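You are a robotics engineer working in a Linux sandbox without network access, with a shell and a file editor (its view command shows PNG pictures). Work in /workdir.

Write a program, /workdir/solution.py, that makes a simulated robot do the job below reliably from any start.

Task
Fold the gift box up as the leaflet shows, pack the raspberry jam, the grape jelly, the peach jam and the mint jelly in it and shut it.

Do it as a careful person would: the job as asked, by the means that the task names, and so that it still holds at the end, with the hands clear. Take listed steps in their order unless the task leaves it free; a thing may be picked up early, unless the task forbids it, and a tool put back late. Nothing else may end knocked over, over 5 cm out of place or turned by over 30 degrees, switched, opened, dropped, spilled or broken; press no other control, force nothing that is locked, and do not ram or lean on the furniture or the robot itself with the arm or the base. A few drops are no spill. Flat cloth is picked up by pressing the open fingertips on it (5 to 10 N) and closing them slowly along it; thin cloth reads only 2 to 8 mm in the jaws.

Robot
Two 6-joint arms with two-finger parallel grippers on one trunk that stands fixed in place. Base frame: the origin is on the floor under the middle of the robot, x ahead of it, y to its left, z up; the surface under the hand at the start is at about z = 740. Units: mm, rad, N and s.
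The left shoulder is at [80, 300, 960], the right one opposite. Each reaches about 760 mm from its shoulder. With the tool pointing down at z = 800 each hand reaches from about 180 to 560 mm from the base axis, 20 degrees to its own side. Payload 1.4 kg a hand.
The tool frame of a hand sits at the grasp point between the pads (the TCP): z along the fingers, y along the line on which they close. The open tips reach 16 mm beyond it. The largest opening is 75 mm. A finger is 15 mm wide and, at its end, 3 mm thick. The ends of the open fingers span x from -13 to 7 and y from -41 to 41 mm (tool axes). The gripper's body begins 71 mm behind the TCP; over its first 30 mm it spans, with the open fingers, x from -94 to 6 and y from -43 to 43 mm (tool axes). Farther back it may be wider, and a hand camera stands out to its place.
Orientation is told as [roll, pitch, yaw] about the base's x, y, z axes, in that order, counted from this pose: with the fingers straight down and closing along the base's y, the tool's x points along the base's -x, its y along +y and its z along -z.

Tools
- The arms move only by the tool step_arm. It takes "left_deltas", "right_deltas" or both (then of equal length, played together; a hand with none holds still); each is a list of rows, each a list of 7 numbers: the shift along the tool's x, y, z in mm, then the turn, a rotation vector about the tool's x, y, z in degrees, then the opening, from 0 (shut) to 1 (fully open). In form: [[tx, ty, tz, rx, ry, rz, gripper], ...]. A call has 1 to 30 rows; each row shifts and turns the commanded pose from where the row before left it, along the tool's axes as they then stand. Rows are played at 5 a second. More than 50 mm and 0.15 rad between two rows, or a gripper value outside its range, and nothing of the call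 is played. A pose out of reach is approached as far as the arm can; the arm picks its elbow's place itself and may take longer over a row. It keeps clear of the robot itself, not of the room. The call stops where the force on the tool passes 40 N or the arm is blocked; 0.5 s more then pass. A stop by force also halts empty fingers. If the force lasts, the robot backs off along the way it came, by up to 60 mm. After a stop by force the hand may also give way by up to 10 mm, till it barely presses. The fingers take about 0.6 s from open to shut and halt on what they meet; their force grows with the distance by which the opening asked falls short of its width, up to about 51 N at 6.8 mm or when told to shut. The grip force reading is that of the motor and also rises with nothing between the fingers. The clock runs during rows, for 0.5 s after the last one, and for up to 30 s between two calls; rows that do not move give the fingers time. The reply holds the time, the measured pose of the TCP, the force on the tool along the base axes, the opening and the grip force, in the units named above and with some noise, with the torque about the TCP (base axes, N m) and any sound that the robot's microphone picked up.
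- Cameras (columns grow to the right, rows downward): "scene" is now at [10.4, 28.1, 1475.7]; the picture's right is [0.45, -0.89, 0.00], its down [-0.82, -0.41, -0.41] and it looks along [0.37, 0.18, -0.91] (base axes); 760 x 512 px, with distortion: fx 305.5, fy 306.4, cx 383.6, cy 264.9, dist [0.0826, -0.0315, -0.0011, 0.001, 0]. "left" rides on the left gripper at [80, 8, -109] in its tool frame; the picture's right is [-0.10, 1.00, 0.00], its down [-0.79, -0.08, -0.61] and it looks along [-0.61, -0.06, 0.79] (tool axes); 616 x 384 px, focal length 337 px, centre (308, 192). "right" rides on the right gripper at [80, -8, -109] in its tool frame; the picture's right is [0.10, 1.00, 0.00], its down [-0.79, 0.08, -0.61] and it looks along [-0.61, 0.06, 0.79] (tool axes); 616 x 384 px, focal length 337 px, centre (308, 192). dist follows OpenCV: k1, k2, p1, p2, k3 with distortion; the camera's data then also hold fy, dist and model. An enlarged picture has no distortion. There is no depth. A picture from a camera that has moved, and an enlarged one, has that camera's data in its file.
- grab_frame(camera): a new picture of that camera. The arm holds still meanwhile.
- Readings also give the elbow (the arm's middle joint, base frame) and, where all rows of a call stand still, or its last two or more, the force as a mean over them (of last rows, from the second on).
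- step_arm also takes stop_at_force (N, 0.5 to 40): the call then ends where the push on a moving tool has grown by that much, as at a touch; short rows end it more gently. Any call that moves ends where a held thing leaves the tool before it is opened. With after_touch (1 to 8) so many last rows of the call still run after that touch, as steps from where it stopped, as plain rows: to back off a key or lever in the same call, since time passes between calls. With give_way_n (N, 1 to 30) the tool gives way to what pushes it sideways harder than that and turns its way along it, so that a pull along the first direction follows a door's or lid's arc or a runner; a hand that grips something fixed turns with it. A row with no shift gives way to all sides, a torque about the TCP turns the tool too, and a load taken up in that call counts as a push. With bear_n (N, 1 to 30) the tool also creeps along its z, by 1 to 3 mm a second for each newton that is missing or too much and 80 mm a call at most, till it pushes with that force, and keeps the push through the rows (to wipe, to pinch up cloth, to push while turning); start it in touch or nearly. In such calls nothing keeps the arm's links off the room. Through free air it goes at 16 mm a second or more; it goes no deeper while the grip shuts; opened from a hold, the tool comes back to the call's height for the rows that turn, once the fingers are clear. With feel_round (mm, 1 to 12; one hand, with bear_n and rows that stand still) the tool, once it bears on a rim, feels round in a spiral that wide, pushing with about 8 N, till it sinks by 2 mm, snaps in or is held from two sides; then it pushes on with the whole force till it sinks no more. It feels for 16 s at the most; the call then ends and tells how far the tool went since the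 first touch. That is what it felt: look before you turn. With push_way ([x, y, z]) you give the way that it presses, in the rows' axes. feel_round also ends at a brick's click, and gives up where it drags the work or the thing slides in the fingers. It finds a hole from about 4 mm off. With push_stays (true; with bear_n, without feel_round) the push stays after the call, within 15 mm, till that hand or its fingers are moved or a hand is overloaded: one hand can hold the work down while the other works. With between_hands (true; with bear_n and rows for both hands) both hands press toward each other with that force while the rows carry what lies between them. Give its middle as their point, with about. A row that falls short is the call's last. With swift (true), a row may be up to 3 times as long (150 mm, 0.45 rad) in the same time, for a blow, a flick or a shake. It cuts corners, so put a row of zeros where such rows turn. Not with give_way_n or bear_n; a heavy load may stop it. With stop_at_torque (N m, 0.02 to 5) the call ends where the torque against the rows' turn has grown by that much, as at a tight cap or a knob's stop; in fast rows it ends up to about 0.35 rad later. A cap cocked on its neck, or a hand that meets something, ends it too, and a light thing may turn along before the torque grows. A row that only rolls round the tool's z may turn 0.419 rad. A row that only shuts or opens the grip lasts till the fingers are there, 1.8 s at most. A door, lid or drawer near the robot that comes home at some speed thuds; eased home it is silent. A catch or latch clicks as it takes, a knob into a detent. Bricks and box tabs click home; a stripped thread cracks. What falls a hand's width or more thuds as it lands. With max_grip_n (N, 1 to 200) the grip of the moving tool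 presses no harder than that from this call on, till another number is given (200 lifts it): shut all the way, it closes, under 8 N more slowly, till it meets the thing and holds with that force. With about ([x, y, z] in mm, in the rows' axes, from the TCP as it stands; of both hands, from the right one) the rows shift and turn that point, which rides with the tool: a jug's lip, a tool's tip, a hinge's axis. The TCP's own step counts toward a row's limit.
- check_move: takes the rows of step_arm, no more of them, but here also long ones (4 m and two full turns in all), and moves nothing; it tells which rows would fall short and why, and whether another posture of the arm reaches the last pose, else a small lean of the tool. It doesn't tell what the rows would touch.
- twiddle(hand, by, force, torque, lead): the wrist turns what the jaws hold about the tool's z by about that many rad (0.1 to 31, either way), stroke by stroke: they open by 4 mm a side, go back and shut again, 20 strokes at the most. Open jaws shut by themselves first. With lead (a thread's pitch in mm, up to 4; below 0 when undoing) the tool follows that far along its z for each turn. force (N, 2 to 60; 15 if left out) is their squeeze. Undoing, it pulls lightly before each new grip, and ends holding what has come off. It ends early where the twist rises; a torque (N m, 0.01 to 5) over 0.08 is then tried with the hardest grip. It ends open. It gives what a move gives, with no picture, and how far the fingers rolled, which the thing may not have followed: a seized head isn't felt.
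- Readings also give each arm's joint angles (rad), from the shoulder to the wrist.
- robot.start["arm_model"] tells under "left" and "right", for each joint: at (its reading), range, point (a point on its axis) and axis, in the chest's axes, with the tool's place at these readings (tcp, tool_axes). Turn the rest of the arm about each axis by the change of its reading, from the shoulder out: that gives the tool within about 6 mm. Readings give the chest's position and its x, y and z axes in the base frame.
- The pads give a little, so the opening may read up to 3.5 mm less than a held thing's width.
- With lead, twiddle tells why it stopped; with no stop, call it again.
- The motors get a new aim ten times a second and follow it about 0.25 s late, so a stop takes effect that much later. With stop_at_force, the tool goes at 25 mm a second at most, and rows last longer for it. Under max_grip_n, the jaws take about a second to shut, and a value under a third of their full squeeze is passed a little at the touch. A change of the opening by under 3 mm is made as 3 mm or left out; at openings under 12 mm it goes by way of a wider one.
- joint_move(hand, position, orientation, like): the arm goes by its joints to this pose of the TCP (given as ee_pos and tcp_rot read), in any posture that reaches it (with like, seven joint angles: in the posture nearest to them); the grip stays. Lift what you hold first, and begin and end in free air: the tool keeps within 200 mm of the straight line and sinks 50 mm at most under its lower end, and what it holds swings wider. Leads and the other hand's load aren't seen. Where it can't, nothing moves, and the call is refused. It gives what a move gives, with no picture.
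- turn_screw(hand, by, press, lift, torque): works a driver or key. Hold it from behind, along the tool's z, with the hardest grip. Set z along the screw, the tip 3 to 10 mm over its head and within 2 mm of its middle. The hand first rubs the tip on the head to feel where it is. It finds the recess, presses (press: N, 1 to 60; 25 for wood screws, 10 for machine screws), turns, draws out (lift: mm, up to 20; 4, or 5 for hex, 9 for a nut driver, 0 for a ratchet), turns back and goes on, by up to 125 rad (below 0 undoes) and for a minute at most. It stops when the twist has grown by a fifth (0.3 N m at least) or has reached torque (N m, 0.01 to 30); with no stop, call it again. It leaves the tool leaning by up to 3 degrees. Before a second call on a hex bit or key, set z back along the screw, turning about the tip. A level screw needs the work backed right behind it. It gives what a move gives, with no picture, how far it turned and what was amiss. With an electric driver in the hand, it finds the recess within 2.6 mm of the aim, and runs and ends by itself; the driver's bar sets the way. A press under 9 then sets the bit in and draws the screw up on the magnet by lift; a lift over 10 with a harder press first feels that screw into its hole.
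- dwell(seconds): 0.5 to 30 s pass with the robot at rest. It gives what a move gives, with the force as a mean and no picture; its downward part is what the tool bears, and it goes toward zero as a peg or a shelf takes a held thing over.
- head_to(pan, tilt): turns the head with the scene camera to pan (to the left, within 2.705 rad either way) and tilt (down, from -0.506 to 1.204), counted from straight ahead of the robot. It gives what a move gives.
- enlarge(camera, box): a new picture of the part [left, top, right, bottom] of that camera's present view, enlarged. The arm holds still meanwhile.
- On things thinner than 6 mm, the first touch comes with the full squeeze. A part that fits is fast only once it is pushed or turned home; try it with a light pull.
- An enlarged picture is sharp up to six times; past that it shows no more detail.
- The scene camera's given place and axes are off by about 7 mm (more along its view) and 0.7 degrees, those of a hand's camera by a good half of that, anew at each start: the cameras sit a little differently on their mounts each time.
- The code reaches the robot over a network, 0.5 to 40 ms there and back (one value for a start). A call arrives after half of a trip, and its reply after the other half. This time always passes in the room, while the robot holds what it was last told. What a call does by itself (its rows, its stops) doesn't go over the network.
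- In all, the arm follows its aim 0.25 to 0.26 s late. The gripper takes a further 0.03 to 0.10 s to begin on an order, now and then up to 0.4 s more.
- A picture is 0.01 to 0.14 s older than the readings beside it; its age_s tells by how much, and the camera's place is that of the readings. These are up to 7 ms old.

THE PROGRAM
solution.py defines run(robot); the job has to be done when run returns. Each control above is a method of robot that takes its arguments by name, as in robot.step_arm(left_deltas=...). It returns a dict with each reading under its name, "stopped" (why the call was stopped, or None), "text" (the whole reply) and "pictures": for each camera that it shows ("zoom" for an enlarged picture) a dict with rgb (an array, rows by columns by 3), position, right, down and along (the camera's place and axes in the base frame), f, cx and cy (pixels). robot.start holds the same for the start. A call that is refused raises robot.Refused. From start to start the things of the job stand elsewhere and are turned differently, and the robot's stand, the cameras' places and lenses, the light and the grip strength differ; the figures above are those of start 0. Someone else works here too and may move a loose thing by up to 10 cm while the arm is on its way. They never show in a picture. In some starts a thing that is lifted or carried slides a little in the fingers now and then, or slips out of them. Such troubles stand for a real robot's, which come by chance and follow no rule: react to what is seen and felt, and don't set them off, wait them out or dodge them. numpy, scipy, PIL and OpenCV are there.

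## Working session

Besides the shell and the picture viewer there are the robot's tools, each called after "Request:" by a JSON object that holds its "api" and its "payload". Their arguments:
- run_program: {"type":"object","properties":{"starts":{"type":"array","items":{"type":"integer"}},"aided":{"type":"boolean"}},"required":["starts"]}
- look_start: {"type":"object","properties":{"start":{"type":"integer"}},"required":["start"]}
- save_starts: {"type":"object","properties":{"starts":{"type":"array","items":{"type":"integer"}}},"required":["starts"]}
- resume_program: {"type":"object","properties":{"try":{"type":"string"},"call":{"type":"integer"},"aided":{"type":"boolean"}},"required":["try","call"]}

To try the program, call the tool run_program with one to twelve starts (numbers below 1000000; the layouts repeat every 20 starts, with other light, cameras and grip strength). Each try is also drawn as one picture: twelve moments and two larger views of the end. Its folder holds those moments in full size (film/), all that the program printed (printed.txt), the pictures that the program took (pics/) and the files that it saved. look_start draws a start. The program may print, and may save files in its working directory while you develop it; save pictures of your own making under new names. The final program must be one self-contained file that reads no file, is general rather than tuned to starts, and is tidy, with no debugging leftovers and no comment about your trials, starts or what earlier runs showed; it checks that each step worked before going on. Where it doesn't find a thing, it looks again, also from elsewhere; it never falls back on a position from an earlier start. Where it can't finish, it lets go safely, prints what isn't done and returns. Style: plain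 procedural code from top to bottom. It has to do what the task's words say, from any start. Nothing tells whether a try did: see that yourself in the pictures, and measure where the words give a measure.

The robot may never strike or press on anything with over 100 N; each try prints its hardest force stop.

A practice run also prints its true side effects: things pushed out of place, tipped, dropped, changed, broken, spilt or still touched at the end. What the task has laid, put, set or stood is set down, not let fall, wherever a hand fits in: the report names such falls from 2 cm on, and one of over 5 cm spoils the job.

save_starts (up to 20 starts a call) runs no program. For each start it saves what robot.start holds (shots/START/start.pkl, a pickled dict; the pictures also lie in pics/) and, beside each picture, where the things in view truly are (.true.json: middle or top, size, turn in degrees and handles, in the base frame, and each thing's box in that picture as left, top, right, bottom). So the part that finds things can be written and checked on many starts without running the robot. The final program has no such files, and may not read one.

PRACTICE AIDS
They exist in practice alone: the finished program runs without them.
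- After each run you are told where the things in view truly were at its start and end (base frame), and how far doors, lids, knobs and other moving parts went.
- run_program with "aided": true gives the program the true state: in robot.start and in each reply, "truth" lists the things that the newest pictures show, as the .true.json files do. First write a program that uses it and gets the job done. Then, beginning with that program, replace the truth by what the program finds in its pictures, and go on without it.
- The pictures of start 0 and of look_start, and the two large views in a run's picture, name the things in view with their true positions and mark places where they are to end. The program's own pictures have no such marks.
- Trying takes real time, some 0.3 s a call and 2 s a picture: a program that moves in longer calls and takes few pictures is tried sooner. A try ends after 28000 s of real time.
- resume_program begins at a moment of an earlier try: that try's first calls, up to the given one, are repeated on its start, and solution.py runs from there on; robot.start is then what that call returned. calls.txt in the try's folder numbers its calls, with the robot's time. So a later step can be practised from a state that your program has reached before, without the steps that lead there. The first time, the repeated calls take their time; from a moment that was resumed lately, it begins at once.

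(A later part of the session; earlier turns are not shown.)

View /tmp/a.png

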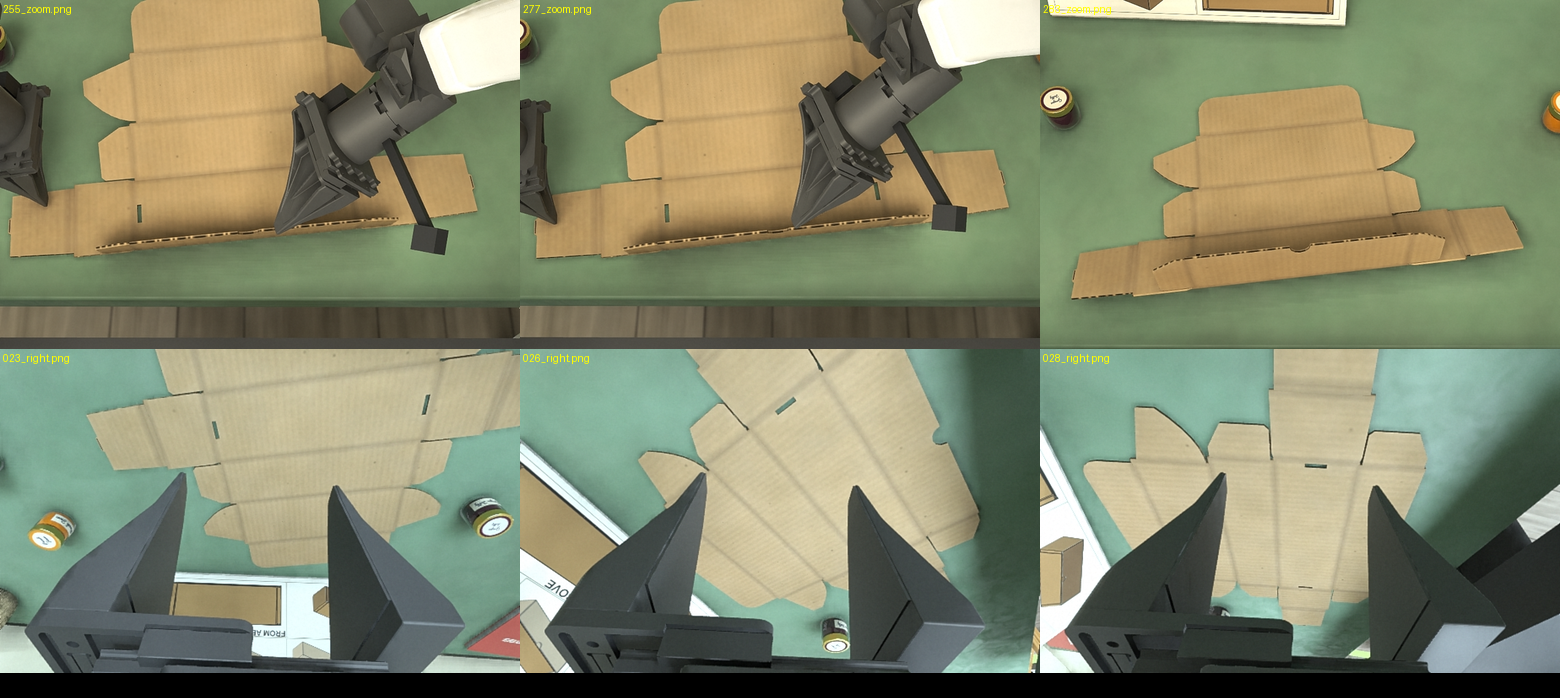

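```bash
cd /workdir; wc -l dev/*.py; cat dev/c_3fold.py
```

```text
   376 dev/a_core.py
   299 dev/b_vision.py
    90 dev/b_wthings.py
    65 dev/c_0box.py
   151 dev/c_0look.py
   118 dev/c_1way.py
   156 dev/c_2jars.py
   373 dev/c_3fold.py
   133 dev/c_5lid.py
   140 dev/c_7main.py
    63 dev/calfit.py
    35 dev/calmodel.py
    94 dev/d_dev.py
    48 dev/dry.py
     4 dev/ed.py
    18 dev/geo.py
    61 dev/lib0.py
    22 dev/lidview.py
    26 dev/lookall.py
    19 dev/looktest.py
    10 dev/mont.py
    73 dev/off.py
    15 dev/rect.py
    25 dev/rect2.py
    10 dev/showims.py
     2 dev/x.py
    34 dev/x_cal.py
    34 dev/x_front.py
    28 dev/x_hand.py
  2522 total


# ---------------------------------------------------------------- folding the walls

def standing_goal():
    """Where the box is to stand once it has walls: between the arms, by their own reckoning."""
    spot = pose(DOWN, [400, 0, TABLE + 50])
    x, y, _ = 2 * spot[:3, 3] - np.mean([chain(S.arms[hand], reach(hand, spot)[0])[0][:3, 3] for hand in HANDS], axis=0)
    return flat_pose(x, y, 0)


def pad_end(finger, gap, x=0.0):
    """The end of the pad of the finger on the tool's +y (1) or -y (-1) side."""
    return np.array([x, finger * gap / 2, TIP_Z])


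def round_crease(name, angle, reach, off, y):
    """A point so far from the front or back wall's crease and so far off its outer face, with the wall at that angle."""
    way = np.sign(PANELS[name].point[0])
    return carry(panel_frames({name: angle})[name], [way * (41.5 + reach), y, -off])


def follow(hand, stations, most=20.0, pace=12.0):
    """Push through stations, asking at each for as much more as the hand trails, till the force has grown by the most."""
    before = felt(hand)
    for station in stations:
        station.bias = trail(hand)
        go(hand, station, pace=pace)
        st(hand, " f", station.point)
        if np.linalg.norm(felt(other(hand))) > 30: st(other(hand), " holder")  # dev
        if np.linalg.norm(felt(hand) - before) > most:
            log("FOLLOW ENDED")
            return


def press_down(hand, frame, force, gap=FULL_GAP):
    """From above, set the fingertips on the card and press it to the table, making up for what the force falls short."""
    go(hand, to(raised(frame, 7), gap), to(raised(frame, -2), pace=4), to(frame, push=[0, 0, -0.7 * force]))
    st(hand, "touch")
    go(hand, to(frame, push=[0, 0, np.clip(felt(hand)[2], 0.3 * force, force) - 1.7 * force]))
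    st(hand, "press")


def lift_off(hand, height=90):
    here = tool_now(hand, True)
    go(hand, here, to(raised(here, 15), pace=10), raised(here, height))


def room_astride(box):
    """How far from the trunk the hands are when they stand astride the flat front wall of a blank that lies there."""
    move = box @ inverse(S.box)
    return min(trunk_room(hand, reach(hand, move @ astride(hand, -2, FULL_GAP).frame)[0]) for hand in HANDS)


def flat_goal():
    """Where the blank is to be folded: straight ahead, clear of the trunk and, if there is room, of the leaflet."""
    nearest = 320 - room_astride(flat_pose(320, 0, 0))
    foot = S.leaflet[np.abs(S.leaflet[:, 1]) < 100, 0].min(initial=1000)
    return flat_pose(np.clip(foot - 253, nearest + 14, nearest + 30), standing_goal()[1, 3], 0)


def drag_blank(goal):
    """Press the blank with the fingertips of both hands and slide it. They go a fifth farther, since they slip on it."""
    move = between(S.box, goal, 1.2) @ inverse(S.box)

    def drag_grip(hand):
        side = SIDE[hand]
        grips = [at(tool_axes(-25 * side), (x, y * side, CARD)) for x, y in ((20, 140), (75, 125), (-5, 175), (-5, 232))]
        return max(grips, key=lambda grip: min(0.25, *(reach(hand, raised(frame, height))[1]
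                                                       for height in (0, 55) for frame in (grip, move @ grip))))

    grips = {hand: drag_grip(hand) for hand in HANDS}
    fly({hand: raised(grips[hand], 50) for hand in HANDS}, 30)
    both(lambda hand: [raised(grips[hand], 7), to(raised(grips[hand], -2), pace=4), to(grips[hand], push=[0, 0, -7])])
    for hand in HANDS: st(hand, "drag")  # dev
    ends = {hand: move @ grips[hand] for hand in HANDS}
    both(lambda hand: [to(ends[hand], push=[0, 0, -7])], pace=12)
    for _ in range(3):
        both(lambda hand: [to(raised(ends[hand], tool_now(hand)[2, 3] - ends[hand][2, 3]), bias=trail(hand))])
    S.box = goal
    for hand in HANDS: st(hand, "dragged")  # dev
    here = {hand: tool_now(hand, True) for hand in HANDS}
    both(lambda hand: [here[hand], to(raised(here[hand], 15), pace=8), raised(here[hand], 60)])


PRISE_TILT = 38


def astride(hand, tilt, gap, x=-36.0, z=CARD, force=0, share=1.0, asked=None, lean=14):
    """A station with one fingertip on the floor just behind the front crease and the other toward the wall's edge."""
    side = SIDE[hand]
    frame = at(rot_y(tilt) @ tool_axes(-90 * side, -lean * side), (x, 110 * side, z), pad_end(side, gap, 6))
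    return to(frame, gap if asked is None else asked, [0, 0, -force], pad_end(side * share, gap, 6))


def gap_over_wall(angle, tilt, x):
    """The gap at which the outer finger of a hand astride the front wall holds it at that angle."""
    point = round_crease("front", angle, 64.7, 0, 0) - [x, 0, CARD]
    return -point @ rot_y(tilt)[:, 0]


def prise_front_wall():
    """Both hands pinch the front wall from its edge to the floor and tilt, which lifts the edge."""
    both(lambda hand: [astride(hand, -2, FULL_GAP, z=12), astride(hand, -2, FULL_GAP, z=8)], max_grip_n=200)
    both(lambda hand: [astride(hand, -2, FULL_GAP, z=0)], pace=4)
    both(lambda hand: [astride(hand, -2, FULL_GAP, force=18, share=0.4)])
    width = gap_over_wall(S.angles.get("front", 0), -2, -36)
    both(lambda hand: [astride(hand, -2, width, force=18, share=0.4, asked=0)], max_grip_n=12)
    held = {hand: gap_now(hand) for hand in HANDS}
    for hand in HANDS: st(hand, "grip", pad_end(SIDE[hand], held[hand], 6))  # dev
    if min(held.values()) < width - 10:
        raise Trouble("a finger missed the front wall's edge")
    for tilt, squeeze in ((8, 3.2), (16, 3.2), (28, 6.3), (PRISE_TILT, 6.3)):
        for hand in HANDS:
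            S.arms[hand].gap = held[hand] - squeeze
        both(lambda hand: [astride(hand, tilt, held[hand] - squeeze + 3, -36 - 0.3 * (squeeze - 3), force=18,
                                   asked=held[hand] - squeeze)], 12, 4, max_grip_n=200)
        st("left", "tilt %d" % tilt, pad_end(1, gap_now("left"), 6))


def leave_edge(hand):
    return [astride(hand, PRISE_TILT, 65, -38, force=8, asked=FULL_GAP), astride(hand, PRISE_TILT, FULL_GAP, z=8)]


def wall_station(hand, angle, tilt, force=14):
    """A hand astride the front wall holds it at that angle."""
    return astride(hand, tilt, gap_over_wall(angle, tilt, -31), -31, force=force, lean=14 + 0.36 * tilt)


def overbend_front_wall():
    """Turn the wall well past upright, since it springs back; as far as the arms go and the hands don't jam."""
    steps = []
    for step in ((85, 8), (100, 16), (115, 28), (128, 38), (138, 46)):
        if steps and min(reach(hand, wall_station(hand, *step).frame)[1] for hand in HANDS) < 0.03:
            break
        steps.append(step)
        both(lambda hand: [wall_station(hand, *step)], 12, 4)
        for hand in HANDS: st(hand, "over", pad_end(SIDE[hand], gap_now(hand), 6))  # dev
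        if len(steps) > 3 and max(np.linalg.norm(felt(hand)[:2]) for hand in HANDS) > 12:
            break
    wait(4)
    both(lambda hand: [wall_station(hand, *step, 4) for step in steps[-2:0:-1] + [(70, 0)]]
         + [astride(hand, 0, 45, -28, 10), astride(hand, 0, 45, -28, 90)], 20, 5)


def fold_front_wall():
    """Prise the front wall up. Once it starts from high enough, take it astride hand over hand and fold it."""
    angle = S.angles.get("front", 0)
    fly({hand: astride(hand, -2, FULL_GAP, z=60).frame for hand in HANDS}, FULL_GAP)
    snap("astride", (60, 60), (-60, 0))
    if angle < 52:
        prise_front_wall()
    if angle < 17:
        wait(2)
        both(lambda hand: leave_edge(hand) + [astride(hand, 15, FULL_GAP, z=70)])
        S.angles["front"] = angle + 18
        return
    for hand, end, tilt in (("right", 68, 15), ("left", 75, 0)):
        if angle < 52:
            go(hand, *leave_edge(hand))
        go(hand, astride(hand, 0, FULL_GAP, z=8), astride(hand, 0, FULL_GAP, -31, force=14))
        go(hand, *[wall_station(hand, end * share, tilt * (2 * share - 1)) for share in (0.5, 0.75, 1)], max_grip_n=200)
        st(hand, "deep", pad_end(SIDE[hand], gap_now(hand), 6))
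    overbend_front_wall()
    S.angles["front"] = 77


def front_grip(hand, y, lean=0, tilt=0):
    """The pose that holds the standing front wall by its faces, the fingers along it but for the tilt."""
    angle = S.angles["front"]
    axes = rot_y(angle - 90 + tilt) @ tool_axes(-90 * SIDE[hand], -lean * SIDE[hand])
    return at(axes, round_crease("front", angle, 30, -CARD / 2, y), (0, 0, 0))


def take_hold(hand, grip):
    fly({hand: backed(grip, 75)}, 30)
    go(hand, to(grip, pace=15), to(gap=0), max_grip_n=200)
    st(hand, "grip")
    return grip


def tipped(grip, hand, tilt):
    """The grip with the box tipped about that hand's end, which lifts the other end."""
    edge = np.array([0, 150 * SIDE[hand], 0])
    return S.box @ pose(place=edge) @ pose(rot_x(-tilt * SIDE[hand])) @ pose(place=-edge) @ inverse(S.box) @ grip


def leave_front_wall(hand, grip):
    go(hand, to(grip, pace=8), to(gap=30), backed(grip, 70), max_grip_n=200)


def hold_floor(hand, y):
    axes = tool_axes(0, 0, 28)
    fly({hand: at(axes, (-5, y, 90))}, FULL_GAP)
    press_down(hand, at(axes, (10, y, CARD)), 14)


def back_station(angle, lean, y):
    """The shut fingertips behind the tuck flap, with back wall, lid and flap raised as one.

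    From 60 degrees on they rub toward the crease, which keeps the box from sliding.
    """
    lean_x, length = np.interp(angle, [75, 130], [15, -15]), np.interp(angle, [45, 60, 135], [165, 180, 135])
    return to(at(tool_axes(0, lean, lean_x), round_crease("back", angle, length, 2, y)))


def fold_back_wall():
    """The left hand tips the blank so that the right one gets under it, and then holds it down."""
    hand, holder = "right", "left"
    if S.angles.get("back", 0) < 25:
        axes = tool_axes(0, 52, 26)
        fly({hand: at(axes, (205, -135, 60))}, 0)
        grip = take_hold(holder, front_grip(holder, 50))
        go(holder, to(tipped(grip, holder, 8), pace=6))
        go(hand, at(axes, (207, -130, 5)), to(at(axes, (207, -82, 4)), pace=10))
        st(hand, "under")
        leave_front_wall(holder, grip)
        hold_floor(holder, -10)
        follow(hand, [back_station(*step) for step in ((12, 68, -82), (22, 80, -80), (35, 82, -74), (50, 82, -72), (62, 80, -72),
                                                       (70, 77, -72))], pace=15)
        snap("up")
        go(hand, back_station(50, 82, -72), back_station(30, 82, -72))
        lift_off(holder)
        S.angles["back"] = 35
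    else:
        angle = min(S.angles["back"] - 10, 40)
        fly({hand: back_station(angle, 82, -170).frame}, 0)
        go(hand, back_station(angle, 82, -72))
    hold = at(tool_axes(0, -15), (10, 238, CARD))
    fly({holder: raised(hold, 90)}, 0)
    press_down(holder, hold, 26, 0)
    follow(hand, [back_station(*step) for step in ((45, 82, -72), (60, 80, -70), (74, 75, -66), (90, 62, -54), (105, 52, -40),
                                                   (120, 50, -25), (132, 50, -15), (142, 50, -15), (142, 50, -15))], pace=15)
    snap("over")
    wait(4)
    go(hand, *[back_station(*step) for step in ((125, 50, -25), (105, 52, -45), (85, 60, -60), (64, 60, -80), (64, 60, -200))],
       pace=18)
    lift_off(holder)
    S.angles["back"] = 78


def slide_box(goal):
    """Slide the box by its front wall: near the middle and with straight fingers, if a hand can get there."""
    move = goal @ inverse(S.box)
    grips = [(hand, front_grip(hand, y * SIDE[hand], 0, tilt))
             for tilt in (0, 15, 30) for y in (30, 85) for hand in (HANDS if S.box[1, 3] > 0 else HANDS[::-1])]
    hand, grip = max(grips, key=lambda pair: min(0.06, *(reach(pair[0], frame)[1]
                                                         for frame in (backed(pair[1], 75), pair[1], move @ pair[1]))))
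    take_hold(hand, grip)
    go(hand, to(move @ grip, pace=15))
    S.box = goal
    leave_front_wall(hand, move @ grip)


# The fingertips' way round an ear's crease: the ear's angle, lean toward the middle, lean toward the lid, distance off the card.
EAR_PATHS = {
    "front": [(-25, 40, 10, 6), (0, 40, 10, 6), (30, 40, 10, 6), (60, 40, 10, 5), (90, 42, 10, 2), (115, 45, 10, 3),
              (135, 45, 10, 5), (150, 45, 10, 5), (150, 45, 10, 5)],
    "back": [(-25, 52, 5, 6), (0, 52, 5, 6), (30, 50, 10, 6), (60, 48, 25, 4), (90, 45, 35, 2), (115, 42, 35, 2),
             (135, 40, 35, 2), (150, 40, 35, 2), (150, 40, 35, 2)]}


def ear_station(hand, wall, angle, lean_y, lean_x, off):
    side, name = SIDE[hand], hand + " " + wall + " ear"
    frame = panel_frames({**S.angles, name: angle})[name]
    spot = carry(frame, [np.sign(PANELS[wall].point[0]) * 63.5, side * 148, -off])
    return to(at(tool_axes(0, -side * lean_y, lean_x), spot), 0)


def open_ears(hand):
    return [wall for wall in ("front", "back") if S.angles.get(hand + " " + wall + " ear", 0) < 60]


def fold_ears(hand):
    hold_floor(other(hand), 0)
    for wall in open_ears(hand):
        stations = [ear_station(hand, wall, *step) for step in EAR_PATHS[wall]]
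        fly({hand: backed(stations[0].frame, 100)}, 0)
        go(hand, stations[0])
        snap("ear", (70, 70), (0, 120 * SIDE[hand]))
        follow(hand, stations[1:])
        wait(3)
        go(hand, *[station.frame for station in stations[-3:2:-1]], pace=15)
        go(hand, backed(stations[3].frame, 130))
        S.angles[hand + " " + wall + " ear"] = 85
    lift_off(other(hand))


# The inner fingertip's way over a side wall: x, y, z, lean toward the middle, lean toward the lid, gap. It begins
# either under the flat flap or round one that was rolled before.
ROLL_FLAT = [(0, 236, 30, 52, 10, 0), (0, 220, 67, 60, 10, 0), (0, 192, 96, 62, 15, 0), (0, 155, 115, 58, 20, 0),
             (0, 122, 119, 50, 30, 66), (10, 92, 111, 38, 35, 68)]
ROLL_AGAIN = [(0, 160, 84, 50, 25, 72), (0, 138, 90, 50, 25, 72), (5, 114, 97, 48, 30, 72), (10, 86, 97, 38, 35, 70)]
ROLL_DOWN = [(12, 74, 92, 28, 35, 68), (12, 68, 70, 18, 35, 64), (12, 70, 55, 15, 35, 59), (12, 75, 41, 12, 35, 53),
             (12, 84, 27, 8, 35, 43), (12, 93, 18, 3, 35, 33)]


def roll_station(hand, x, y, z, lean_y, lean_x, gap):
    side = SIDE[hand]
    point = pad_end(-side, gap)
    return to(at(tool_axes(0, -side * lean_y, lean_x), (x, side * y, z), point), gap, point=point)


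def pinch_side_wall(hand):
    """Pinch the rolled wall and draw its inner half down till the tab clicks into the slot in the floor."""
    def pinch(z, force):
        return to(roll_station(hand, 8, 114, z, 0, 35, 10).frame, 0, [0, 0, -force])

    go(hand, roll_station(hand, 10, 98, 32, 0, 35, 26), roll_station(hand, 8, 106, 36, 0, 35, 18))
    go(hand, pinch(38, 0), to(), to(), max_grip_n=12)
    for step in ((34, 8), (32, 15), (29, 20), (25, 22), (21, 24), (17, 25)):
        go(hand, pinch(*step))
        tab(hand, "drag")  # dev
        if "click" in S.heard or felt(hand)[2] > 32:
            break
    go(hand, tool_now(hand, True), to(gap=30), max_grip_n=200)
    go(hand, backed(S.arms[hand].aim, 90))


def press_rim(hand):
    """Press on top of a rolled wall, which sends its tab all the way home."""
    spot = at(tool_axes(-90 * SIDE[hand]), (0, 117 * SIDE[hand], 68))
    fly({hand: raised(spot, 45)}, 24)
    go(hand, raised(spot, 9), to(spot, pace=4))
    for force in (14, 21):
        go(hand, to(spot, push=[0, 0, -force]))
        tab(hand, "rim")  # dev
        if "click" in S.heard:
            break
    lift_off(hand, 50)


def roll_side(hand):
    """The other hand holds the box by its front wall; this one raises the side flap and rolls it over the ears.

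    To let this hand under a flap that lies flat, the other one tips the box.
    """
    side, holder = SIDE[hand], other(hand)
    flat = S.angles.get(hand + " outer", 0) < 30
    axes = tool_axes(0, -side * 52, 10)
    if flat:
        fly({hand: at(axes, (0, side * 285, 60))}, 0)
    else:
        fly({hand: roll_station(hand, 0, 200, 130, 50, 25, 72).frame}, 72)
    grip = take_hold(holder, front_grip(holder, -side * 40, 15))
    if flat:
        go(holder, to(tipped(grip, holder, 6), pace=6))
        go(hand, at(axes, (0, side * 280, 5)), to(at(axes, (0, side * 240, 4)), pace=10))
        snap("under", (60, 90), (0, side * 160))
        go(holder, to(grip, pace=6))
    grip = S.box @ panel_frames({"front": 90 - S.angles["front"]})["front"] @ inverse(S.box) @ grip
    go(holder, to(grip, pace=6), to(grip, push=[0, 0, -6], point=(0, 0, 0)))
    st(holder, "hold")
    S.heard = ""
    follow(hand, [roll_station(hand, *step) for step in (ROLL_FLAT if flat else ROLL_AGAIN) + ROLL_DOWN], most=30)
    pinch_side_wall(hand)
    leave_front_wall(holder, grip)
    S.angles.update({"front": 90, hand + " outer": 90, hand + " top": 83, hand + " inner": 97})


def lock_back_wall():
    """Push the back wall upright, which takes its ears all the way into the side walls."""
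    hand, holder = "right", "left"
    grip = take_hold(holder, front_grip(holder, 30, 20))
    go(holder, to(grip, push=[0, 0, -6], point=(0, 0, 0)))
    behind = S.angles["back"] - 14
    fly({hand: back_station(behind, 60, -200).frame}, 0)
    go(hand, back_station(behind, 60, -80))
    snap("behind", (50, 50), (40, 0))
    follow(hand, [back_station(angle, 60, -60) for angle in (70, 78, 84, 88) if angle > behind])
    go(hand, back_station(78, 60, -60), back_station(70, 60, -80), back_station(70, 60, -200))
    leave_front_wall(holder, grip)
    S.angles["back"] = 90
```

```bash
cd /workdir; cat dev/b_vision.py
```

```text
# ---------------------------------------------------------------- cameras

# The left half of the flat blank's outline, from the thumb notch round to the tuck flap.
HALF_OUTLINE = [
    (-95.8, 0), (-96.6, 4), (-98.8, 7.4), (-102.2, 9.7), (-106.2, 10.5), (-106.2, 121.3), (-104.5, 121.3),
    (-104, 132.5), (-88.8, 157.5), (-48.8, 157.5), (-45, 154), (-43.3, 154), (-43.3, 189.5), (-39.5, 189.5),
    (-36.3, 258.3), (-9, 258.3), (-8, 261.3), (8, 261.3), (9, 258.3), (36.3, 258.3), (39.5, 189.5), (43.3, 189.5),
    (43.3, 154), (45, 154), (48.8, 157.5), (88.8, 157.5), (104, 132.5), (104.5, 121.3), (109, 121.3), (112.5, 131),
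    (120, 143.5), (131, 156), (142.5, 168.5), (160.5, 168.5), (180, 113.3), (186.5, 113.3), (186.5, 108), (224, 108),
    (234, 105.5), (241, 99), (244.5, 90), (245, 84)]
OUTLINE = np.array(HALF_OUTLINE + [(x, -y) for x, y in HALF_OUTLINE[:0:-1]], float)
CARD = 3.0
HEAD_TILT = 1.12
TIP_CORNERS = np.array([[6.2, 39.0, TIP_Z], [6.2, -39.0, TIP_Z]])


def along_outline(corners, step):
    """Points spread along a clockwise outline, and the outward direction at each."""
    points, normals = [], []
    for a, b in zip(corners, np.roll(corners, -1, 0)):
        count = max(1, int(np.linalg.norm(b - a) / step))
        direction = unit(b - a)
        points += [a + (k + 0.5) / count * (b - a) for k in range(count)]
        normals += [[-direction[1], direction[0]]] * count
    return np.array(points), np.array(normals)


def told_pose(picture):
    return pose(nearest_rotation(np.array([picture["right"], picture["down"], picture["along"]]).T), picture["position"])


def project(picture, camera, points):
    """Pixel coordinates (a pixel's middle is at a half) of points, for a camera at that pose."""
    local = carry(inverse(camera), points)
    depth = np.maximum(local[..., 2], 1.0)
    x, y = local[..., 0] / depth, local[..., 1] / depth
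    if picture.get("dist") is not None:
        k1, k2, p1, p2, k3 = picture["dist"]
        r = np.minimum(x * x + y * y, 2.6)
        gain = 1 + r * (k1 + r * (k2 + r * k3))
        x, y = x * gain + 2 * p1 * x * y + p2 * (r + 2 * x * x), y * gain + p1 * (r + 2 * y * y) + 2 * p2 * x * y
    return np.stack([picture["cx"] + picture["f"] * x, picture["cy"] + picture.get("fy", picture["f"]) * y], -1)


def on_level(picture, camera, pixels, height):
    """Where the rays through pixels of an undistorted picture meet a level plane."""
    pixels = np.asarray(pixels, float)
    rays = np.concatenate([(pixels - [picture["cx"], picture["cy"]]) / picture["f"], np.ones_like(pixels[..., :1])], -1)
    rays = rays @ camera[:3, :3].T
    return camera[:3, 3] + rays * (height - camera[2, 3]) / np.minimum(rays[..., 2:], -1e-3)


def sample(image, pixels, outside=0.0):
    return map_coordinates(image, [pixels[..., 1] - 0.5, pixels[..., 0] - 0.5], order=1, cval=outside)


def redness(picture):
    """Positive on card, negative on the green table, near zero on the robot and the walls."""
    rgb = picture["rgb"].astype(np.float32)
    return cv2.GaussianBlur((rgb[..., 0] - rgb[..., 1]) / (rgb.mean(2) + 10), (0, 0), 0.8)


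def hand_eye(arm, fit=None):
    fit = arm.fit if fit is None else fit
    return arm.eye @ pose(turn(np.radians(fit[EYE_TURN])), fit[EYE_SHIFT])


def hand_picture(hand):
    """A new picture of a hand's camera, with the camera's true pose under "at"."""
    picture, arm = dict(note(S.robot.grab_frame(camera=hand))["pictures"][hand]), S.arms[hand]
    if arm.eye is None:
        arm.eye = inverse(read_pose(hand)) @ told_pose(picture)
    picture["at"] = tool_now(hand) @ hand_eye(arm)
    return picture


def scene_picture(points=None):
    """A new picture of the head's camera, enlarged round the points if there are any."""
    if points is None:
        S.wide = picture = dict(note(S.robot.grab_frame(camera="scene"))["pictures"]["scene"])
    else:
        pixels = project(S.wide, S.wide["at"], points)
        size = np.array(S.wide["rgb"].shape[1::-1], float)
        half = min(max(np.ptp(pixels, axis=0) / size), 1) * size / 2
        middle = np.clip((pixels.min(0) + pixels.max(0)) / 2, half, size - half)
        corners = [int(value) for value in np.r_[middle - half, middle + half]]
        picture = dict(note(S.robot.enlarge(camera="scene", box=corners))["pictures"]["zoom"])
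    picture["at"] = told_pose(picture) @ S.scene_error
    return picture


def turn_head(pan):
    """Turn the head and return the picture from there."""
    note(S.robot.head_to(pan=pan, tilt=HEAD_TILT))
    return scene_picture()


def from_above(picture, image, xs, ys, height):
    """The image redrawn on a level grid: rows along xs, columns along ys."""
    grid = np.stack(np.meshgrid(xs, ys, [height], indexing="ij"), -1)[:, :, 0]
    pixels = (project(picture, picture["at"], grid) - 0.5).astype(np.float32)
    return cv2.remap(image, pixels[..., 0], pixels[..., 1], cv2.INTER_LINEAR)


def spot_blank(picture):
    """Rough pose of the flat blank anywhere on the table, and how well it matches (0 to 1)."""
    cell = 4.0
    xs, ys = np.arange(-150, 950, cell), np.arange(-750, 750, cell)
    view = np.clip(from_above(picture, redness(picture), xs, ys, TABLE + CARD) / 0.15, -1, 1)
    best = (-1, None)
    for yaw in np.arange(-46, 47, 2.0):
        corners = OUTLINE @ rot_z(yaw)[:2, :2].T / cell + 75
        inside = cv2.fillPoly(np.zeros((151, 151), np.uint8), [np.int32(corners[:, ::-1] * 16)], 1, shift=4)
        kernel = np.ones((9, 9), np.uint8)
        model = 2.0 * inside - cv2.dilate(inside, kernel) - 0.8 * cv2.erode(inside, kernel)
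        score = cv2.matchTemplate(view, model.astype(np.float32), cv2.TM_CCORR) / np.abs(model).sum()
        row, column = np.unravel_index(score.argmax(), score.shape)
        if score.max() > best[0]:
            best = (score.max(), flat_pose(xs[row + 75], ys[column + 75], yaw))
    return best[1], best[0]


def nudged(camera, change):
    """The camera turned about itself (300 units a radian) and shifted."""
    return pose(turn(change[:3] / 300) @ camera[:3, :3], camera[:3, 3] + change[3:])


def fit_camera(picture, camera):
    """Pose of the camera in the flat blank's frame, from a guess. Also how sure it is, and the edge points seen."""
    points, normals = along_outline(OUTLINE, 2.0)
    red = redness(picture)
    rgb = picture["rgb"].astype(np.float32)
    near = np.ones((7, 7), np.uint8)
    border = (cv2.dilate(np.uint8((red > 0.08) & (rgb[..., 1] > 1.1 * rgb[..., 2])), near)
              & cv2.dilate(np.uint8(red < -0.08), near)
              & (np.uint8(red > 0) - cv2.erode(np.uint8(red > 0), np.ones((3, 3), np.uint8))))
    pixels = np.argwhere(border)[::4, ::-1] + 0.5
    if len(pixels) < 30:
        return camera, np.zeros((6, 6)), 0
    tree, change = cKDTree(points), np.zeros(6)

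    def on_blank(change):
        return on_level(picture, nudged(camera, change), pixels, 2.0)[:, :2]

    for reach in (20, 20, 14, 10, 10, 7, 5, 4, 3, 2, 2, 1, 1):
        distance, index = tree.query(on_blank(change))
        close = distance < 3 * reach + 2
        change = least_squares(
            lambda c: np.r_[((on_blank(c) - points[index]) * normals[index]).sum(1)[close], 0.05 * c],
            change, loss="cauchy", f_scale=reach / 1.5, max_nfev=6).x
    for reach in (6, 5):
        camera = nudged(camera, change)
        facing = ((camera[:2, 3] - points) * normals).sum(1) > 0
        edge = np.c_[points, np.where(facing, 0, CARD)]
        spots = project(picture, camera, edge)
        run = project(picture, camera, edge + np.c_[normals[:, 1], -normals[:, 0], np.zeros(len(edge))]) - spots
        across = unit(np.c_[run[:, 1], -run[:, 0]] + 1e-9)
        steps = np.arange(-reach, reach + 0.01, 0.25)
        probes = spots[:, None] + steps[:, None] * across[:, None]
        colour, profile = sample(red, probes), sample(rgb[..., 1] - rgb[..., 0], probes)
        seen = (colour[:, :4].mean(1) > 0.08) & (colour[:, -4:].mean(1) < -0.08)
        low, high = profile[:, :4].mean(1, keepdims=True), profile[:, -4:].mean(1, keepdims=True)
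        found = spots + across * (reach + 0.125 - 0.25 * np.clip((profile - low) / (high - low + 1e-6), 0, 1).sum(1))[:, None]
        result = least_squares(
            lambda c: np.r_[((project(picture, nudged(camera, c), edge) - found) * across).sum(1)[seen], 0.02 * c],
            np.zeros(6), loss="cauchy", f_scale=0.5)
        change = result.x
    return nudged(camera, change), result.jac.T @ result.jac / 4, int((np.abs(result.fun[:-6]) < 1).sum())


def find_fingertips(picture, eye):
    """Pixels of the open fingers' outer corners, or None where they don't stand out."""
    found = []
    for u, v in project(picture, eye, TIP_CORNERS):
        left, top = int(u - 35), int(v - 35)
        patch = picture["rgb"][top:top + 80, left:left + 70, 1].astype(np.float32)
        patch = cv2.GaussianBlur(cv2.resize(patch, None, fx=4, fy=4, interpolation=cv2.INTER_CUBIC), (0, 0), 1.5)
        _, labels = cv2.connectedComponents(np.uint8(patch < (np.percentile(patch[-60:], 15) + np.median(patch[:40])) / 2))
        rows, columns = np.nonzero(labels == np.bincount(labels[-1], minlength=2)[1:].argmax() + 1)
        if len(rows) < 1500 or rows.min() < 8:
            return None
        found.append([left + (columns[rows < rows.min() + 8].mean() + 0.5) / 4, top + rows.min() / 4])
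    return np.array(found)


# ---------------------------------------------------------------- calibration

def refit_arm(arm):
    """Fit the arm's errors to the views that its camera has had of the blank and of its own fingertips."""
    def misses(fit):
        parts = [(fit - USUAL) / SPREAD]
        eye = hand_eye(arm, fit)
        for joints, torques, seen, weight in arm.views:
            camera = true_pose(arm, joints, fit, torques) @ eye
            parts.append(weight @ np.r_[300 * rotvec(camera[:3, :3] @ seen[:3, :3].T), camera[:3, 3] - seen[:3, 3]])
        if arm.tips:
            parts.append((project(arm.lens, eye, TIP_CORNERS) - np.median(arm.tips, axis=0)).ravel() / 0.5)
        return np.concatenate(parts)

    result = least_squares(misses, arm.fit, x_scale=SPREAD, loss="soft_l1", f_scale=2.0, max_nfev=12)
    arm.fit = result.x
    return np.linalg.norm(result.fun[24:24 + 6 * len(arm.views)].reshape(-1, 6), axis=1)


def view_blank(hand):
    """Add a view of the flat blank to the hand's calibration. Tells whether it was of use."""
    arm = S.arms[hand]
    picture = hand_picture(hand)
    camera, sureness, count = fit_camera(picture, inverse(S.box) @ picture["at"])
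    tips = find_fingertips(picture, hand_eye(arm, USUAL))
    if tips is not None:
        arm.lens, arm.tips = picture, arm.tips + [tips]
    if count < 120:
        return False
    to_room = np.kron(np.eye(2), S.box[:3, :3])
    doubt = to_room @ np.linalg.inv(sureness) @ to_room.T + np.diag([0.5, 0.5, 0.5, 0.6, 0.6, 0.6]) ** 2
    joints = read_joints(hand)
    arm.views.append((joints, weight_torques(arm, joints), S.box @ camera, np.linalg.cholesky(np.linalg.inv(doubt)).T))
    misses = refit_arm(arm)
    arm.aim = true_pose(arm, arm.joints)
    log(hand, "view", count, "misses", misses[-1], misses.max(), tips is not None)
    return True


def viewing_pose(hand, yaw, lean_x, lean_y, spot, height):
    """A pose at that height from which the hand's camera sees the spot of the box just above its fingertips."""
    side = SIDE[hand]
    axes = rot_x(side * lean_x) @ rot_y(lean_y) @ rot_z(side * yaw) @ DOWN
    ray, eye = axes @ unit([-0.45, 0, 0.89]), axes @ [80, 0, -109]
    target = carry(S.box, [spot[0], side * spot[1], 0])
    return pose(axes, target - ray * (height + eye[2]) / -ray[2] - eye)


VIEWS = [(0, 0, 0, (40, 90), 210), (-60, 0, 0, (40, 90), 160), (-100, -10, 0, (20, 130), 130),
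         (-45, 15, -25, (20, 110), 130), (0, -40, 0, (0, 130), 130), (40, 0, 15, (40, 120), 130),
         (0, 0, -10, (60, 140), 110), (-80, -25, 15, (-30, 90), 130), (-20, 0, 0, (-20, -60), 150)]


def park_pose(hand):
    return pose(rot_z(-20 * SIDE[hand]) @ DOWN, [230, 450 * SIDE[hand], 960])


def park(*hands):
    targets = {hand: park_pose(hand) for hand in hands if apart(S.arms[hand].aim, park_pose(hand))[0] > 30}
    if targets:
        fly(targets, FULL_GAP)


def blank_picture():
    return scene_picture(carry(S.box, [[x, y, 0] for x in (-125, 265) for y in (-280, 280)]))


def find_blank():
    """Find the flat blank with the head's camera. Returns the picture and that camera's pose in the blank's frame."""
    for pan in (0.0, 0.4, -0.4):
        S.box, match = spot_blank(turn_head(pan))
        picture = blank_picture()
        camera, _, count = fit_camera(picture, inverse(S.box) @ picture["at"])
        if count > 300:
            seen = picture["at"] @ inverse(camera)
            S.box = flat_pose(seen[0, 3], seen[1, 3], yaw_of(seen))
            log("blank", S.box[:2, 3], yaw_of(S.box), match, count)
            return picture, camera
    raise Trouble("the flat box isn't to be seen")


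def survey():
    """Find the blank and trim the pose of the head's camera by it, since it lies on the table."""
    park(*HANDS)
    S.scene_error = np.eye(4)
    picture, camera = find_blank()
    S.scene_error = inverse(picture["at"]) @ S.box @ camera
    picture = turn_head(0.0)
    S.leaflet = spot_leaflet(picture)
    S.drawings = S.leaflet[sample(redness(picture), project(picture, picture["at"], S.leaflet)) > 0.12]
    log("leaflet", S.leaflet[S.leaflet[:, 2] < 741][[0, -1], :2].tolist() if len(S.leaflet) else None)
    find_jars()


def calibrate(views):
    """Show the flat blank to both hands' cameras. If it was moved meanwhile, those views are taken again."""
    for _ in range(3):
        before, kept = S.box, {hand: (list(arm.views), arm.fit) for hand, arm in S.arms.items()}
        for hand, arm in S.arms.items():
            for view in views:
                targets = [viewing_pose(hand, *view[:3], spot, view[4]) for spot in (view[3], (20, 190), (150, 130))]
                targets = [target for target in targets if reach(hand, target)[1] > 0 and target[0, 3] > 190]
                if targets:
                    fly({hand: targets[0]}, FULL_GAP)
                    view_blank(hand)
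            park(hand)
        find_blank()
        if max(apart(before, S.box) / np.array([2, 0.5])) < 1 and all(len(arm.views) > 2 for arm in S.arms.values()):
            return
        for hand, arm in S.arms.items():
            arm.views, arm.fit = kept[hand]
            take_stock(hand)
    raise Trouble("the hands' cameras didn't get a steady view of the flat box")
```

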